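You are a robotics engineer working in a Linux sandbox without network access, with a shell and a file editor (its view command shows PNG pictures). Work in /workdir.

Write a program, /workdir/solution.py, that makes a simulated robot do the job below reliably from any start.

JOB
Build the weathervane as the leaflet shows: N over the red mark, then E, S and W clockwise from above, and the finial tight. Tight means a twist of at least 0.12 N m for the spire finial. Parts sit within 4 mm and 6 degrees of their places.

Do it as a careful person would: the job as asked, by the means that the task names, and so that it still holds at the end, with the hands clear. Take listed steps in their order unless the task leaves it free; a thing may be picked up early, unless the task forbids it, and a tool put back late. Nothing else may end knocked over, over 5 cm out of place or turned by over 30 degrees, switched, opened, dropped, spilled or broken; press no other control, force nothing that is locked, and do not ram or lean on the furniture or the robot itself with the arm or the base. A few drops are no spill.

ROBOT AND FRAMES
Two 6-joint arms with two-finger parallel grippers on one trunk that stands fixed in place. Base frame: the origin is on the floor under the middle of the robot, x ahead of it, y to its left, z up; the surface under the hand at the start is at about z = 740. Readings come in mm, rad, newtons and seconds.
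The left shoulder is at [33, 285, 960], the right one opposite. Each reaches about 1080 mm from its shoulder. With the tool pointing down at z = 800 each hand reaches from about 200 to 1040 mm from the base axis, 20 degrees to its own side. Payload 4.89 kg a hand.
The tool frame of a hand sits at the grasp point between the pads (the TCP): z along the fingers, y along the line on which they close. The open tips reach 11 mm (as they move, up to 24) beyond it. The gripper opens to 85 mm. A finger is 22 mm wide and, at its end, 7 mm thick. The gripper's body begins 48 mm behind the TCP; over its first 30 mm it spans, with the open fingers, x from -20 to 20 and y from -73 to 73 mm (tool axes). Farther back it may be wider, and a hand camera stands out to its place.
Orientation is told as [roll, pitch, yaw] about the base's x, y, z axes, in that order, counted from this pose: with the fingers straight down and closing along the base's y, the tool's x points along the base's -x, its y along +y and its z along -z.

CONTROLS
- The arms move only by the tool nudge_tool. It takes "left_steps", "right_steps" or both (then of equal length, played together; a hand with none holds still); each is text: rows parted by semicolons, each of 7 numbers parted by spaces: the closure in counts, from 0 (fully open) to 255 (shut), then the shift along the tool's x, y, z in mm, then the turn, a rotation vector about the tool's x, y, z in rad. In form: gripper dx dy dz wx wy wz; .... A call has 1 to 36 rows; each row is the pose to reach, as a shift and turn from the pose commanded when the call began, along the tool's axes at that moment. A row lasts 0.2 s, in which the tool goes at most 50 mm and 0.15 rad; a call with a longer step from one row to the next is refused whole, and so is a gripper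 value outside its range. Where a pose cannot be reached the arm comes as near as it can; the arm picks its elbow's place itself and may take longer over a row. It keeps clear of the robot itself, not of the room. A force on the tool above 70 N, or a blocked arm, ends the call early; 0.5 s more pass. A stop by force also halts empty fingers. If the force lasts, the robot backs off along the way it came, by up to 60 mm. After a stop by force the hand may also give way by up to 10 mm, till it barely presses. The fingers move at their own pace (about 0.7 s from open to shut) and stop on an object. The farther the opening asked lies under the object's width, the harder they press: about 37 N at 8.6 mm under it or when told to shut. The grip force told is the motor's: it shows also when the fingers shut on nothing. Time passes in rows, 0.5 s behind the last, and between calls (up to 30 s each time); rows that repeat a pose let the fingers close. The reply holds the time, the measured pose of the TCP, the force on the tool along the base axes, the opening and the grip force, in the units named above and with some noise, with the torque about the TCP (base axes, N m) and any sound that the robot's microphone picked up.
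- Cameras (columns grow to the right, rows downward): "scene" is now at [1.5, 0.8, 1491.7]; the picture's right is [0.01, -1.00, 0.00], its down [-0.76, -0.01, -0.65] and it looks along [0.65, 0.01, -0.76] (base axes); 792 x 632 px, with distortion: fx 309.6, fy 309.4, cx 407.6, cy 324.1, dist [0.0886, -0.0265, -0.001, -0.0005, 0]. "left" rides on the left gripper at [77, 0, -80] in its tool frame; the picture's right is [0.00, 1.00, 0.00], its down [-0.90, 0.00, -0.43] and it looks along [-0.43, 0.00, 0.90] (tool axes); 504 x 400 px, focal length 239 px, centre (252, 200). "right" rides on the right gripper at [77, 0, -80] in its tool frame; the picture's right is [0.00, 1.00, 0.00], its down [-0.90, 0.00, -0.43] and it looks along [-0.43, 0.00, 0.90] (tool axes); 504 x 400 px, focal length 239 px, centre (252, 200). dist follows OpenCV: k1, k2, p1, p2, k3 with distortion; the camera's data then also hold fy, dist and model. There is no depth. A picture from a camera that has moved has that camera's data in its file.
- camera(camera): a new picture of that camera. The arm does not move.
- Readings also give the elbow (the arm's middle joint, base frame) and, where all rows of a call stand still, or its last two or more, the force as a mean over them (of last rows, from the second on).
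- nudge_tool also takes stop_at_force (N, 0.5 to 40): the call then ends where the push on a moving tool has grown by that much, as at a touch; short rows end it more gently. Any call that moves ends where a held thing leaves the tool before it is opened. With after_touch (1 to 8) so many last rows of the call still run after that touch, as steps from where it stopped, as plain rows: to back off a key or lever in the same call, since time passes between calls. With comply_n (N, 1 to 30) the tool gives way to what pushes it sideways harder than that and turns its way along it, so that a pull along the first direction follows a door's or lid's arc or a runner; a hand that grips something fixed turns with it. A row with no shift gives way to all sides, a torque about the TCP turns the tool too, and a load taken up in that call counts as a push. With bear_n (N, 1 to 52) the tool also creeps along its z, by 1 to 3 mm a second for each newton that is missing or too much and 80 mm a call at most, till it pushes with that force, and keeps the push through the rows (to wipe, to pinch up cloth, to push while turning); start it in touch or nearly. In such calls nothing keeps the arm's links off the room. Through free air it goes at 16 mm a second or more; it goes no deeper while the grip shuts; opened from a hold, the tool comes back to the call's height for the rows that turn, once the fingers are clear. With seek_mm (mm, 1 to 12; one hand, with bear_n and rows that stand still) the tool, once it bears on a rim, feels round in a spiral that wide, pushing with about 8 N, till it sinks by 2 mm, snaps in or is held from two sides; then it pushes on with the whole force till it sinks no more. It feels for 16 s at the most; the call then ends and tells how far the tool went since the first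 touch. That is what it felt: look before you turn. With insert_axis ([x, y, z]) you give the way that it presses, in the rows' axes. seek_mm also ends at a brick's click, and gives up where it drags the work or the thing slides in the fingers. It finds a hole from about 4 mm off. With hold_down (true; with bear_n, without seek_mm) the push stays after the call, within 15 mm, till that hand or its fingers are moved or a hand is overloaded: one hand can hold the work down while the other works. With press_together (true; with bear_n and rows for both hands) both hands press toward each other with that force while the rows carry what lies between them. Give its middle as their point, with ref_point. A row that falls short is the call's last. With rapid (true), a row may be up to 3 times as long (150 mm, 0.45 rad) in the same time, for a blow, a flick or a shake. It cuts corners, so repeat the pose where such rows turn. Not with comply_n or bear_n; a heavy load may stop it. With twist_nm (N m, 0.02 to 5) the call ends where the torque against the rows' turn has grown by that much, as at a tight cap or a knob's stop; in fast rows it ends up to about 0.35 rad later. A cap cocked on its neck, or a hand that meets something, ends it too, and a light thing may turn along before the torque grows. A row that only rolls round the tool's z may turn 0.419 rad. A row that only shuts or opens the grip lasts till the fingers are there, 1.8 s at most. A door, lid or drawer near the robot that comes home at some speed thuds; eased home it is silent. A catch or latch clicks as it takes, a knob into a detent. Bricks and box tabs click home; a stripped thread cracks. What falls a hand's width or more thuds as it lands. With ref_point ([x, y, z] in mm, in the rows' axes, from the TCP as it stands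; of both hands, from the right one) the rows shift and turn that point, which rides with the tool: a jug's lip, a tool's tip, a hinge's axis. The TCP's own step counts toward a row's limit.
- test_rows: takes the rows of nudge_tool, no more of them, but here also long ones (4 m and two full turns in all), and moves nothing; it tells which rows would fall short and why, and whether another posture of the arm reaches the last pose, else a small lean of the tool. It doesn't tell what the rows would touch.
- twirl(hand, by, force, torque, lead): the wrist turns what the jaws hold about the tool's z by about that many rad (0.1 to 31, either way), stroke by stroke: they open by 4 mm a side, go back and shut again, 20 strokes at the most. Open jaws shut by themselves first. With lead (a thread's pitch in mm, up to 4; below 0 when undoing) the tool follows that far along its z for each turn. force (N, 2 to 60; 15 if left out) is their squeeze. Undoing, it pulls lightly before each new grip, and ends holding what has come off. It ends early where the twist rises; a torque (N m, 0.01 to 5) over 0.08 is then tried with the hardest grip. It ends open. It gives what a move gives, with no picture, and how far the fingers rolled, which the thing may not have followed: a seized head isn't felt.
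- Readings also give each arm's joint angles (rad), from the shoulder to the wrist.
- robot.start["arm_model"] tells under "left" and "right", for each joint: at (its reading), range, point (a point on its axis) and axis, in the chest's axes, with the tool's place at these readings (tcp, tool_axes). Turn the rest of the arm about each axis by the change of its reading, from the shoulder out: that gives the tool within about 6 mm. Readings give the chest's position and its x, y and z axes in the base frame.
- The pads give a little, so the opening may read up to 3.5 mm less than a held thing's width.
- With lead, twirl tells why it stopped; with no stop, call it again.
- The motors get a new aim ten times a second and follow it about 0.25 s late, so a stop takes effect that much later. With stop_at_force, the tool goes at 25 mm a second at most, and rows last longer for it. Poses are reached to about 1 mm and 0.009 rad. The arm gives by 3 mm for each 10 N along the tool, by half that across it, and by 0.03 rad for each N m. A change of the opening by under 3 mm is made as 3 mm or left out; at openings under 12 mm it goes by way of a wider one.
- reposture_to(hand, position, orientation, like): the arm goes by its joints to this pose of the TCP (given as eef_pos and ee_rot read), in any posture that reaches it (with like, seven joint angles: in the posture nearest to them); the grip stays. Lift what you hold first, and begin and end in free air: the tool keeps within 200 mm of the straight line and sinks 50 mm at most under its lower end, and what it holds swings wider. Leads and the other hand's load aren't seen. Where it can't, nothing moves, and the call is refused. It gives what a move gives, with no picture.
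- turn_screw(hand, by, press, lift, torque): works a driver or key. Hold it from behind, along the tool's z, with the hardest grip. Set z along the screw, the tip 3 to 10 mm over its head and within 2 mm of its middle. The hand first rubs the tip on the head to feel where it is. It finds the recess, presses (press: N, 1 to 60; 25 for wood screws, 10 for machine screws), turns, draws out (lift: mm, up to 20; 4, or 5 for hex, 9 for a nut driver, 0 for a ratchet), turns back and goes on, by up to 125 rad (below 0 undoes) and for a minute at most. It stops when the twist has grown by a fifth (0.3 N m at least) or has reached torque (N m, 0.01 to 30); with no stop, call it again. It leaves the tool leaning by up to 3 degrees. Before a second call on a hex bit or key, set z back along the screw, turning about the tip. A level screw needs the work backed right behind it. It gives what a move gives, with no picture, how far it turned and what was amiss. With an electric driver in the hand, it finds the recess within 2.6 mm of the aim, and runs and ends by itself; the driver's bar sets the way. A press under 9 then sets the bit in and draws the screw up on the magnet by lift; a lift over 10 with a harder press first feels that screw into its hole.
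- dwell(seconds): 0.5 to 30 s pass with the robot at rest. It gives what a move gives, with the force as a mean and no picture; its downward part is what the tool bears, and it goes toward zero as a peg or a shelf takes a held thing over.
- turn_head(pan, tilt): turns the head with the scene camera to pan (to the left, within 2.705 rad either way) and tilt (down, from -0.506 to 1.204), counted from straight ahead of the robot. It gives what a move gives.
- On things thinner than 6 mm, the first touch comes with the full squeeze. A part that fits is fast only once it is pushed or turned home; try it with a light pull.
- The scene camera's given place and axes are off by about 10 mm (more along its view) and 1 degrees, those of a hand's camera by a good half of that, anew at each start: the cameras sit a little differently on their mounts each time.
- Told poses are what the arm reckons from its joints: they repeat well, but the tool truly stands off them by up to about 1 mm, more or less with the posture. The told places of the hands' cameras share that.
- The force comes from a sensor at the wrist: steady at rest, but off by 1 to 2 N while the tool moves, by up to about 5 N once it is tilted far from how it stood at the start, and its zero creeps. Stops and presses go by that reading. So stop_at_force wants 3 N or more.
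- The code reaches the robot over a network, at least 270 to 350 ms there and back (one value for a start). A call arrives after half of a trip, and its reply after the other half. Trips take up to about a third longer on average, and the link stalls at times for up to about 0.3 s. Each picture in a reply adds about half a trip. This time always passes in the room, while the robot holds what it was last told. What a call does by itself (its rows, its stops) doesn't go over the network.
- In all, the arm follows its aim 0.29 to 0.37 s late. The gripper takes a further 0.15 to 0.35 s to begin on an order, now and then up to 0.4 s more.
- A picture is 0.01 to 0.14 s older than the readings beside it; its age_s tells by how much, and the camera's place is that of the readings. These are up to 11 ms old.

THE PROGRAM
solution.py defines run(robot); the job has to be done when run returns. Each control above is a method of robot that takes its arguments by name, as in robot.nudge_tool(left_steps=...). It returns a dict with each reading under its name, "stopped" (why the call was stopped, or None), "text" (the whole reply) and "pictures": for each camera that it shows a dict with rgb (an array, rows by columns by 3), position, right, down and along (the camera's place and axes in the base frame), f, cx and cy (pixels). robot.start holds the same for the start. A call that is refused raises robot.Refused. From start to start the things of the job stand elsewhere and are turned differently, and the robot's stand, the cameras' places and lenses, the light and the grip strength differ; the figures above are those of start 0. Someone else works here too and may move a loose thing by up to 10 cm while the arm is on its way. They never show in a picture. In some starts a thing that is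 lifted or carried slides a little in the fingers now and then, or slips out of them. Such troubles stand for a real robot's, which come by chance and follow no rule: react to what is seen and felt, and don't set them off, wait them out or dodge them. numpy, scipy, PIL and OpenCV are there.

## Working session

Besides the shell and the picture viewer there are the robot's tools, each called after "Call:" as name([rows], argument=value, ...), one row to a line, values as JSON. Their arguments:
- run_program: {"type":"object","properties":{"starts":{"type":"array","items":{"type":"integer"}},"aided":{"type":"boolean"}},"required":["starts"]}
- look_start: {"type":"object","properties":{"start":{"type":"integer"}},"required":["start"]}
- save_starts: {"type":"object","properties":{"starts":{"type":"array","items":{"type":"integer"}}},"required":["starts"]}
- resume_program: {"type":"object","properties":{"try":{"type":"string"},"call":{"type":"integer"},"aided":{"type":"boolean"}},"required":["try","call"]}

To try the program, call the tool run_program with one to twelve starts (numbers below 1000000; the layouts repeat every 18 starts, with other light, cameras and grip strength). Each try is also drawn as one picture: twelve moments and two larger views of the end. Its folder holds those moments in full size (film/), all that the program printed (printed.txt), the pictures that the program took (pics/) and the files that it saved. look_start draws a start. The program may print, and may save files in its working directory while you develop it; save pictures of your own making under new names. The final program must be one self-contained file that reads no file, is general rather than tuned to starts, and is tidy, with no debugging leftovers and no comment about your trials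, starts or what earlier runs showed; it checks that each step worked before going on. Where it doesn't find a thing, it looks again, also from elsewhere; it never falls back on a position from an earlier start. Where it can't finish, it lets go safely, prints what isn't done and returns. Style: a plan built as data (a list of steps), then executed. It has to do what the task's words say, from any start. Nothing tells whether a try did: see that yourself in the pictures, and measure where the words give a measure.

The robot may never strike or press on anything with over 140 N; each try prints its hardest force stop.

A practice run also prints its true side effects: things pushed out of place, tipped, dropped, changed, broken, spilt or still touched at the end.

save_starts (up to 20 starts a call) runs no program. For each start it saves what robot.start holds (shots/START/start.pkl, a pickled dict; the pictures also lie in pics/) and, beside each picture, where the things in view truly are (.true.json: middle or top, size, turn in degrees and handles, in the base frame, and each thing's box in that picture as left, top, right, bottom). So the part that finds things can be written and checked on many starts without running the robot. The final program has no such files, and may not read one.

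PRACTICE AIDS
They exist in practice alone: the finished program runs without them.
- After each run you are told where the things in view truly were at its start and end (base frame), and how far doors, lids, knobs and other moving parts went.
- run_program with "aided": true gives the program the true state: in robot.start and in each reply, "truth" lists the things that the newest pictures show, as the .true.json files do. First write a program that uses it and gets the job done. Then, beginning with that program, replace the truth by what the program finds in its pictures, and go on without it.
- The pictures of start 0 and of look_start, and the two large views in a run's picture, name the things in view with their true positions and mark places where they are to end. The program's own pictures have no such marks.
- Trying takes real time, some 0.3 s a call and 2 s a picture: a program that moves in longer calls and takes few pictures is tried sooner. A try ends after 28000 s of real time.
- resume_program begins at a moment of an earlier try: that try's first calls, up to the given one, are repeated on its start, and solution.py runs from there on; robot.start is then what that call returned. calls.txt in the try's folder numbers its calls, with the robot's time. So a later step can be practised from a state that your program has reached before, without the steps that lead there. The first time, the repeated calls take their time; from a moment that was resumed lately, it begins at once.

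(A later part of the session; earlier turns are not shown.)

Call:
run_program(starts=[227,228,229,230,231,232,233,234,235,236,237,238])

```text
start 227: the program ran to its end; ended at 1039 s after 382 calls; force stops 0; side effects: none; picture: runs/056_start227/film.png
truly, at the start (base frame, mm): weathervane foot middle [685.0, -16.0, 850.0], turned -162.0 degrees; large globe middle [749.0, 178.0, 784.0], turned -126.0 degrees; compass hub middle [741.0, 414.0, 762.0], turned -47.0 degrees; small globe middle [840.0, 342.0, 776.0], turned 34.0 degrees; nylon bearing ring middle [829.0, 267.0, 774.0], turned -100.0 degrees; wind arrow middle [914.0, 262.0, 793.0], turned -100.0 degrees; north arm middle [786.0, -374.0, 789.0], turned -91.0 degrees; east arm middle [638.0, -245.0, 789.0], turned -91.0 degrees; south arm middle [636.0, -371.0, 789.0], turned -91.0 degrees; west arm middle [788.0, -251.0, 789.0], turned -91.0 degrees; spire finial middle [915.0, 28.0, 762.0], turned 176.0 degrees; letter board middle [712.0, -305.0, 758.0], turned -91.0 degrees; globe board middle [818.0, 261.0, 766.0], turned -100.0 degrees; weathervane leaflet middle [1032.0, -307.0, 873.0], turned -99.0 degrees
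truly, at the end (base frame, mm): weathervane foot middle [685.0, -16.0, 850.0], turned -162.0 degrees; large globe middle [686.0, -17.0, 816.0], turned -134.0 degrees; compass hub middle [685.0, -16.0, 855.0], turned -163.0 degrees; small globe middle [685.0, -16.0, 886.0], turned 20.0 degrees; nylon bearing ring middle [685.0, -16.0, 910.0], turned -142.0 degrees; wind arrow middle [690.0, -15.0, 937.0], turned -162.0 degrees; north arm middle [619.0, -36.0, 876.0], turned -163.0 degrees; east arm middle [666.0, 49.0, 876.0], turned 107.0 degrees; south arm middle [752.0, 3.0, 876.0], turned 17.0 degrees; west arm middle [705.0, -84.0, 876.0], turned -73.0 degrees; spire finial middle [685.0, -16.0, 972.0], turned -158.0 degrees
The weathervane is built and its finial is tight.

start 228: the program ran to its end; ended at 988 s after 363 calls; force stops 0; side effects: none; picture: runs/056_start228/film.png
truly, at the start (base frame, mm): weathervane foot middle [689.0, 57.0, 850.0], turned 8.0 degrees; large globe middle [441.0, -24.0, 766.0], turned -150.0 degrees; compass hub middle [415.0, 266.0, 753.0], turned -139.0 degrees; small globe middle [497.0, 486.0, 776.0], turned 45.0 degrees; nylon bearing ring middle [592.0, 402.0, 774.0], turned -96.0 degrees; wind arrow middle [677.0, 404.0, 793.0], turned -96.0 degrees; north arm middle [728.0, -261.0, 789.0], turned -80.0 degrees; east arm middle [559.0, -163.0, 789.0], turned -80.0 degrees; south arm middle [581.0, -287.0, 789.0], turned -80.0 degrees; west arm middle [707.0, -139.0, 789.0], turned -80.0 degrees; spire finial middle [571.0, 236.0, 762.0], turned -119.0 degrees; letter board middle [643.0, -208.0, 758.0], turned -80.0 degrees; globe board middle [581.0, 396.0, 766.0], turned -96.0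 degrees; weathervane leaflet middle [912.0, -206.0, 873.0], turned -97.0 degrees
truly, at the end (base frame, mm): weathervane foot middle [688.0, 57.0, 850.0], turned 8.0 degrees; large globe middle [688.0, 57.0, 816.0], turned -119.0 degrees; compass hub middle [689.0, 57.0, 855.0], turned -173.0 degrees; small globe middle [688.0, 57.0, 886.0], turned 45.0 degrees; nylon bearing ring middle [689.0, 57.0, 910.0], turned -117.0 degrees; wind arrow middle [683.0, 56.0, 937.0], turned 8.0 degrees; north arm middle [757.0, 65.0, 876.0], turned 7.0 degrees; east arm middle [697.0, -11.0, 876.0], turned -83.0 degrees; south arm middle [620.0, 49.0, 876.0], turned -173.0 degrees; west arm middle [680.0, 127.0, 876.0], turned 97.0 degrees; spire finial middle [688.0, 57.0, 972.0], turned -142.0 degrees
The weathervane is built and its finial is tight.

start 229: the program ran to its end; ended at 1063 s after 369 calls; force stops 0; side effects: none; picture: runs/056_start229/film.png
truly, at the start (base frame, mm): weathervane foot middle [462.0, -49.0, 850.0], turned 2.0 degrees; large globe middle [783.0, -76.0, 766.0], turned 71.0 degrees; compass hub middle [743.0, 90.0, 767.0], turned -107.0 degrees; small globe middle [669.0, -17.0, 758.0], turned -88.0 degrees; nylon bearing ring middle [770.0, 211.0, 774.0], turned -106.0 degrees; wind arrow middle [855.0, 197.0, 793.0], turned -106.0 degrees; north arm middle [712.0, -450.0, 789.0], turned -93.0 degrees; east arm middle [568.0, -317.0, 789.0], turned -93.0 degrees; south arm middle [562.0, -442.0, 789.0], turned -93.0 degrees; west arm middle [718.0, -326.0, 789.0], turned -93.0 degrees; spire finial middle [578.0, -123.0, 762.0], turned -89.0 degrees; letter board middle [640.0, -379.0, 758.0], turned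 -93.0 degrees; globe board middle [759.0, 206.0, 766.0], turned -106.0 degrees; weathervane leaflet middle [909.0, -385.0, 873.0], turned -96.0 degrees
truly, at the end (base frame, mm): weathervane foot middle [463.0, -49.0, 850.0], turned 2.0 degrees; large globe middle [462.0, -49.0, 816.0], turned 72.0 degrees; compass hub middle [463.0, -49.0, 855.0], turned -180.0 degrees; small globe middle [463.0, -49.0, 886.0], turned -122.0 degrees; nylon bearing ring middle [463.0, -49.0, 910.0], turned -124.0 degrees; wind arrow middle [457.0, -49.0, 937.0], turned 2.0 degrees; north arm middle [532.0, -49.0, 876.0], turned 0.0 degrees; east arm middle [463.0, -118.0, 876.0], turned -90.0 degrees; south arm middle [393.0, -49.0, 876.0], turned -180.0 degrees; west arm middle [462.0, 21.0, 876.0], turned 90.0 degrees; spire finial middle [463.0, -49.0, 972.0], turned -138.0 degrees
The weathervane is built and its finial is tight.

start 230: the program ran to its end; ended at 1133 s after 409 calls; force stops 0; side effects: none; picture: runs/056_start230/film.png
truly, at the start (base frame, mm): weathervane foot middle [718.0, -81.0, 850.0], turned -75.0 degrees; large globe middle [571.0, -48.0, 766.0], turned 56.0 degrees; compass hub middle [569.0, 345.0, 765.0], turned 10.0 degrees; small globe middle [920.0, 180.0, 758.0], turned 157.0 degrees; nylon bearing ring middle [721.0, 278.0, 774.0], turned -71.0 degrees; wind arrow middle [798.0, 316.0, 793.0], turned -71.0 degrees; north arm middle [713.0, -366.0, 789.0], turned -56.0 degrees; east arm middle [518.0, -345.0, 789.0], turned -56.0 degrees; south arm middle [588.0, -449.0, 789.0], turned -56.0 degrees; west arm middle [644.0, -263.0, 789.0], turned -56.0 degrees; spire finial middle [665.0, 94.0, 762.0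], turned -47.0 degrees; letter board middle [613.0, -352.0, 758.0], turned -56.0 degrees; globe board middle [714.0, 268.0, 766.0], turned -71.0 degrees; weathervane leaflet middle [983.0, -389.0, 873.0], turned -90.0 degrees
truly, at the end (base frame, mm): weathervane foot middle [718.0, -81.0, 850.0], turned -75.0 degrees; large globe middle [718.0, -81.0, 816.0], turned 50.0 degrees; compass hub middle [718.0, -81.0, 855.0], turned -165.0 degrees; small globe middle [718.0, -81.0, 886.0], turned 124.0 degrees; nylon bearing ring middle [718.0, -81.0, 910.0], turned -98.0 degrees; wind arrow middle [716.0, -76.0, 937.0], turned -75.0 degrees; north arm middle [736.0, -148.0, 876.0], turned -75.0 degrees; east arm middle [651.0, -99.0, 876.0], turned -165.0 degrees; south arm middle [700.0, -14.0, 876.0], turned 105.0 degrees; west arm middle [786.0, -63.0, 876.0], turned 15.0 degrees; spire finial middle [718.0, -81.0, 972.0], turned -37.0 degrees
Fitting the small globe: the small globe has moved
The weathervane is built and its finial is tight.

start 231: the program ran to its end; ended at 1333 s after 485 calls; force stops 0; side effects: none; picture: runs/056_start231/film.png
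truly, at the start (base frame, mm): weathervane foot middle [655.0, 97.0, 850.0], turned 180.0 degrees; large globe middle [518.0, 42.0, 766.0], turned -14.0 degrees; compass hub middle [590.0, 350.0, 753.0], turned -118.0 degrees; small globe middle [751.0, -47.0, 758.0], turned -142.0 degrees; nylon bearing ring middle [772.0, 338.0, 774.0], turned -102.0 degrees; wind arrow middle [857.0, 330.0, 793.0], turned -102.0 degrees; north arm middle [775.0, -362.0, 789.0], turned -106.0 degrees; east arm middle [665.0, -200.0, 789.0], turned -106.0 degrees; south arm middle [630.0, -320.0, 789.0], turned -106.0 degrees; west arm middle [809.0, -243.0, 789.0], turned -106.0 degrees; spire finial middle [647.0, -41.0, 762.0], turned 56.0 degrees; letter board middle [721.0, -276.0, 758.0], turned -106.0 degrees; globe board middle [760.0, 333.0, 766.0], turned -102.0 degrees
truly, at the end (base frame, mm): weathervane foot middle [655.0, 97.0, 850.0], turned 180.0 degrees; large globe middle [655.0, 97.0, 816.0], turned 11.0 degrees; compass hub middle [655.0, 97.0, 855.0], turned -90.0 degrees; small globe middle [655.0, 97.0, 886.0], turned -145.0 degrees; nylon bearing ring middle [654.0, 97.0, 910.0], turned -130.0 degrees; wind arrow middle [660.0, 97.0, 937.0], turned 180.0 degrees; north arm middle [585.0, 98.0, 876.0], turned 180.0 degrees; east arm middle [655.0, 166.0, 876.0], turned 90.0 degrees; south arm middle [724.0, 96.0, 876.0], turned 0.0 degrees; west arm middle [654.0, 26.0, 876.0], turned -90.0 degrees; spire finial middle [655.0, 97.0, 972.0], turned 34.0 degrees
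Fitting the E: the part left the fingers
Fitting the W: the part left the fingers
The weathervane is built and its finial is tight.

start 232: the program ran to its end; ended at 1053 s after 390 calls; force stops 0; side effects: none; picture: runs/056_start232/film.png
truly, at the start (base frame, mm): weathervane foot middle [552.0, 130.0, 850.0], turned -44.0 degrees; large globe middle [961.0, 156.0, 766.0], turned -167.0 degrees; compass hub middle [689.0, 358.0, 771.0], turned -130.0 degrees; small globe middle [704.0, 82.0, 758.0], turned 80.0 degrees; nylon bearing ring middle [810.0, 387.0, 774.0], turned -84.0 degrees; wind arrow middle [893.0, 406.0, 793.0], turned -84.0 degrees; north arm middle [848.0, -198.0, 789.0], turned -87.0 degrees; east arm middle [693.0, -79.0, 789.0], turned -87.0 degrees; south arm middle [698.0, -205.0, 789.0], turned -87.0 degrees; west arm middle [843.0, -74.0, 789.0], turned -87.0 degrees; spire finial middle [684.0, -369.0, 762.0], turned 49.0 degrees; globe board middle [801.0, 379.0, 766.0], turned -84.0 degrees; letter board middle [770.0, -134.0, 758.0], turned -87.0 degrees
truly, at the end (base frame, mm): weathervane foot middle [552.0, 130.0, 850.0], turned -44.0 degrees; large globe middle [552.0, 130.0, 816.0], turned -113.0 degrees; compass hub middle [552.0, 130.0, 855.0], turned 45.0 degrees; small globe middle [552.0, 130.0, 886.0], turned -179.0 degrees; nylon bearing ring middle [552.0, 130.0, 910.0], turned -137.0 degrees; wind arrow middle [548.0, 133.0, 937.0], turned -43.0 degrees; north arm middle [601.0, 81.0, 876.0], turned -45.0 degrees; east arm middle [503.0, 81.0, 876.0], turned -135.0 degrees; south arm middle [503.0, 179.0, 876.0], turned 135.0 degrees; west arm middle [602.0, 180.0, 876.0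], turned 45.0 degrees; spire finial middle [552.0, 130.0, 972.0], turned 82.0 degrees
Fitting the large globe: the large globe is not where it was
The weathervane is built and its finial is tight.

start 233: the program ran to its end; ended at 1151 s after 413 calls; force stops 0; side effects: none; picture: runs/056_start233/film.png
truly, at the start (base frame, mm): weathervane foot middle [846.0, 30.0, 850.0], turned 97.0 degrees; large globe middle [738.0, 336.0, 784.0], turned 118.0 degrees; compass hub middle [476.0, 77.0, 753.0], turned -162.0 degrees; small globe middle [650.0, 367.0, 758.0], turned 47.0 degrees; nylon bearing ring middle [776.0, 282.0, 774.0], turned -73.0 degrees; wind arrow middle [855.0, 316.0, 793.0], turned -73.0 degrees; north arm middle [681.0, -238.0, 789.0], turned -57.0 degrees; east arm middle [487.0, -215.0, 789.0], turned -57.0 degrees; south arm middle [555.0, -320.0, 789.0], turned -57.0 degrees; west arm middle [613.0, -134.0, 789.0], turned -57.0 degrees; spire finial middle [574.0, 37.0, 762.0], turned -92.0 degrees; letter board middle [581.0, -223.0, 758.0], turned -57.0 degrees; globe board middle [769.0, 272.0, 766.0], turned -73.0 degrees; weathervane leaflet middle [875.0, -368.0, 873.0], turned -87.0 degrees
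truly, at the end (base frame, mm): weathervane foot middle [846.0, 30.0, 850.0], turned 97.0 degrees; large globe middle [846.0, 30.0, 816.0], turned 110.0 degrees; compass hub middle [846.0, 29.0, 855.0], turned -83.0 degrees; small globe middle [846.0, 30.0, 886.0], turned 72.0 degrees; nylon bearing ring middle [846.0, 30.0, 910.0], turned -76.0 degrees; wind arrow middle [847.0, 24.0, 937.0], turned 97.0 degrees; north arm middle [838.0, 98.0, 876.0], turned 97.0 degrees; east arm middle [914.0, 38.0, 876.0], turned 7.0 degrees; south arm middle [854.0, -39.0, 876.0], turned -83.0 degrees; west arm middle [776.0, 21.0, 876.0], turned -173.0 degrees; spire finial middle [846.0, 30.0, 972.0], turned -97.0 degrees
Fitting the large globe: the large globe is not where it was
The weathervane is built and its finial is tight.

start 234: the program ran to its end; ended at 1104 s after 388 calls; force stops 0; side effects: none; picture: runs/056_start234/film.png
truly, at the start (base frame, mm): weathervane foot middle [608.0, -30.0, 850.0], turned -50.0 degrees; large globe middle [814.0, 239.0, 766.0], turned -83.0 degrees; compass hub middle [504.0, 379.0, 761.0], turned 37.0 degrees; small globe middle [457.0, 152.0, 776.0], turned 139.0 degrees; nylon bearing ring middle [578.0, 242.0, 774.0], turned -95.0 degrees; wind arrow middle [663.0, 245.0, 793.0], turned -95.0 degrees; north arm middle [569.0, -443.0, 789.0], turned -108.0 degrees; east arm middle [465.0, -277.0, 789.0], turned -108.0 degrees; south arm middle [426.0, -397.0, 789.0], turned -108.0 degrees; west arm middle [607.0, -325.0, 789.0], turned -108.0 degrees; spire finial middle [744.0, -50.0, 762.0], turned -118.0 degrees; letter board middle [518.0, -356.0, 758.0], turned -108.0 degrees; globe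 board middle [567.0, 235.0, 766.0], turned -95.0 degrees; weathervane leaflet middle [797.0, -422.0, 873.0], turned -90.0 degrees
truly, at the end (base frame, mm): weathervane foot middle [608.0, -30.0, 850.0], turned -50.0 degrees; large globe middle [608.0, -30.0, 816.0], turned -65.0 degrees; compass hub middle [608.0, -30.0, 855.0], turned -141.0 degrees; small globe middle [608.0, -29.0, 886.0], turned 105.0 degrees; nylon bearing ring middle [608.0, -30.0, 910.0], turned -95.0 degrees; wind arrow middle [605.0, -26.0, 937.0], turned -50.0 degrees; north arm middle [652.0, -83.0, 876.0], turned -51.0 degrees; east arm middle [555.0, -73.0, 876.0], turned -141.0 degrees; south arm middle [564.0, 24.0, 876.0], turned 129.0 degrees; west arm middle [663.0, 15.0, 876.0], turned 39.0 degrees; spire finial middle [608.0, -30.0, 972.0], turned 9.0 degrees; letter board middle [518.0, -356.0, 758.0], turned -108.0 degrees
The weathervane is built and its finial is tight.

start 235: the program ran to its end; ended at 945 s after 358 calls; force stops 0; side effects: none; picture: runs/056_start235/film.png
truly, at the start (base frame, mm): weathervane foot middle [558.0, -96.0, 850.0], turned 180.0 degrees; large globe middle [528.0, 195.0, 767.0], turned 35.0 degrees; compass hub middle [664.0, 364.0, 767.0], turned 81.0 degrees; small globe middle [636.0, 79.0, 758.0], turned 71.0 degrees; nylon bearing ring middle [698.0, 253.0, 774.0], turned -97.0 degrees; wind arrow middle [784.0, 252.0, 793.0], turned -97.0 degrees; north arm middle [708.0, -411.0, 789.0], turned -92.0 degrees; east arm middle [564.0, -279.0, 789.0], turned -92.0 degrees; south arm middle [558.0, -405.0, 789.0], turned -92.0 degrees; west arm middle [713.0, -287.0, 789.0], turned -92.0 degrees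; spire finial middle [708.0, 43.0, 762.0], turned 33.0 degrees; globe board middle [687.0, 247.0, 766.0], turned -97.0 degrees; letter board middle [636.0, -341.0, 758.0], turned -92.0 degrees; weathervane leaflet middle [896.0, -252.0, 873.0], turned -88.0 degrees
truly, at the end (base frame, mm): weathervane foot middle [558.0, -96.0, 850.0], turned 180.0 degrees; large globe middle [557.0, -96.0, 816.0], turned 27.0 degrees; compass hub middle [557.0, -96.0, 855.0], turned 0.0 degrees; small globe middle [558.0, -97.0, 886.0], turned 49.0 degrees; nylon bearing ring middle [557.0, -97.0, 910.0], turned -163.0 degrees; wind arrow middle [563.0, -96.0, 937.0], turned 180.0 degrees; north arm middle [488.0, -96.0, 876.0], turned 180.0 degrees; east arm middle [558.0, -28.0, 876.0], turned 90.0 degrees; south arm middle [627.0, -97.0, 876.0], turned 0.0 degrees; west arm middle [557.0, -167.0, 876.0], turned -90.0 degrees; spire finial middle [558.0, -96.0, 972.0], turned 17.0 degrees
The weathervane is built and its finial is tight.

start 236: the program ran to its end; ended at 1086 s after 400 calls; force stops 0; side effects: none; picture: runs/056_start236/film.png
truly, at the start (base frame, mm): weathervane foot middle [821.0, 35.0, 850.0], turned -152.0 degrees; large globe middle [524.0, 49.0, 766.0], turned -110.0 degrees; compass hub middle [837.0, 228.0, 762.0], turned -95.0 degrees; small globe middle [862.0, 326.0, 758.0], turned -102.0 degrees; nylon bearing ring middle [691.0, 292.0, 774.0], turned -95.0 degrees; wind arrow middle [776.0, 295.0, 793.0], turned -95.0 degrees; north arm middle [692.0, -345.0, 789.0], turned -73.0 degrees; east arm middle [512.0, -267.0, 789.0], turned -73.0 degrees; south arm middle [548.0, -388.0, 789.0], turned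 -73.0 degrees; west arm middle [656.0, -226.0, 789.0], turned -73.0 degrees; spire finial middle [632.0, -21.0, 762.0], turned 126.0 degrees; letter board middle [601.0, -302.0, 758.0], turned -73.0 degrees; globe board middle [680.0, 285.0, 766.0], turned -95.0 degrees; weathervane leaflet middle [938.0, -379.0, 873.0], turned -91.0 degrees
truly, at the end (base frame, mm): weathervane foot middle [821.0, 35.0, 850.0], turned -152.0 degrees; large globe middle [822.0, 35.0, 816.0], turned -134.0 degrees; compass hub middle [822.0, 35.0, 855.0], turned -152.0 degrees; small globe middle [821.0, 35.0, 886.0], turned -125.0 degrees; nylon bearing ring middle [821.0, 35.0, 910.0], turned -94.0 degrees; wind arrow middle [826.0, 38.0, 937.0], turned -152.0 degrees; north arm middle [761.0, 2.0, 876.0], turned -152.0 degrees; east arm middle [789.0, 96.0, 876.0], turned 118.0 degrees; south arm middle [883.0, 68.0, 876.0], turned 28.0 degrees; west arm middle [855.0, -27.0, 876.0], turned -62.0 degrees; spire finial middle [821.0, 35.0, 972.0], turned 138.0 degrees
Fitting the N: the part left the fingers
The weathervane is built and its finial is tight.

start 237: the program ran to its end; ended at 1005 s after 370 calls; force stops 0; side effects: none; picture: runs/056_start237/film.png
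truly, at the start (base frame, mm): weathervane foot middle [835.0, 34.0, 850.0], turned -29.0 degrees; large globe middle [623.0, 202.0, 766.0], turned -61.0 degrees; compass hub middle [786.0, 405.0, 771.0], turned -73.0 degrees; small globe middle [976.0, 107.0, 758.0], turned 31.0 degrees; nylon bearing ring middle [896.0, 366.0, 774.0], turned -83.0 degrees; wind arrow middle [979.0, 387.0, 793.0], turned -83.0 degrees; north arm middle [883.0, -293.0, 789.0], turned -92.0 degrees; east arm middle [737.0, -162.0, 789.0], turned -92.0 degrees; south arm middle [733.0, -288.0, 789.0], turned -92.0 degrees; west arm middle [887.0, -170.0, 789.0], turned -92.0 degrees; spire finial middle [731.0, 210.0, 762.0], turned -107.0 degrees; letter board middle [810.0, -223.0, 758.0], turned -92.0 degrees; globe board middle [887.0, 358.0, 766.0], turned -83.0 degrees
truly, at the end (base frame, mm): weathervane foot middle [835.0, 34.0, 850.0], turned -29.0 degrees; large globe middle [836.0, 34.0, 816.0], turned -82.0 degrees; compass hub middle [835.0, 34.0, 855.0], turned -119.0 degrees; small globe middle [835.0, 33.0, 886.0], turned 123.0 degrees; nylon bearing ring middle [835.0, 34.0, 910.0], turned -101.0 degrees; wind arrow middle [831.0, 36.0, 937.0], turned -29.0 degrees; north arm middle [896.0, 0.0, 876.0], turned -29.0 degrees; east arm middle [802.0, -26.0, 876.0], turned -119.0 degrees; south arm middle [775.0, 67.0, 876.0], turned 151.0 degrees; west arm middle [869.0, 95.0, 876.0], turned 61.0 degrees; spire finial middle [835.0, 34.0, 972.0], turned -114.0 degrees
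The weathervane is built and its finial is tight.

start 238: the program ran to its end; ended at 1495 s after 542 calls; force stops 0; side effects: none; picture: runs/056_start238/film.png
truly, at the start (base frame, mm): weathervane foot middle [587.0, 67.0, 850.0], turned -55.0 degrees; large globe middle [641.0, 254.0, 784.0], turned 118.0 degrees; compass hub middle [793.0, 126.0, 753.0], turned -159.0 degrees; small globe middle [864.0, 372.0, 758.0], turned 26.0 degrees; nylon bearing ring middle [720.0, 331.0, 774.0], turned -98.0 degrees; wind arrow middle [806.0, 330.0, 793.0], turned -98.0 degrees; north arm middle [655.0, -371.0, 789.0], turned -120.0 degrees; east arm middle [588.0, -187.0, 789.0], turned -120.0 degrees; south arm middle [525.0, -296.0, 789.0], turned -120.0 degrees; west arm middle [717.0, -264.0, 789.0], turned -120.0 degrees; spire finial middle [447.0, 142.0, 762.0], turned 118.0 degrees; letter board middle [623.0, -275.0, 758.0], turned -120.0 degrees; globe board middle [709.0, 325.0, 766.0], turned -98.0 degrees; weathervane leaflet middle [919.0, -255.0, 873.0], turned -96.0 degrees
truly, at the end (base frame, mm): weathervane foot middle [587.0, 67.0, 850.0], turned -55.0 degrees; large globe middle [587.0, 67.0, 816.0], turned 38.0 degrees; compass hub middle [587.0, 67.0, 855.0], turned -145.0 degrees; small globe middle [587.0, 67.0, 886.0], turned -36.0 degrees; nylon bearing ring middle [587.0, 67.0, 910.0], turned -43.0 degrees; wind arrow middle [584.0, 71.0, 937.0], turned -55.0 degrees; north arm middle [626.0, 10.0, 876.0], turned -55.0 degrees; east arm middle [530.0, 28.0, 876.0], turned -145.0 degrees; south arm middle [547.0, 124.0, 876.0], turned 125.0 degrees; west arm middle [645.0, 107.0, 876.0], turned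 35.0 degrees; spire finial middle [587.0, 67.0, 972.0], turned 143.0 degrees
Fitting the large globe: the large globe is not where it was
Fitting the W: the part left the fingers
Fitting the W: the part left the fingers
Fitting the ring: the part left the fingers
The weathervane is built and its finial is tight.
```

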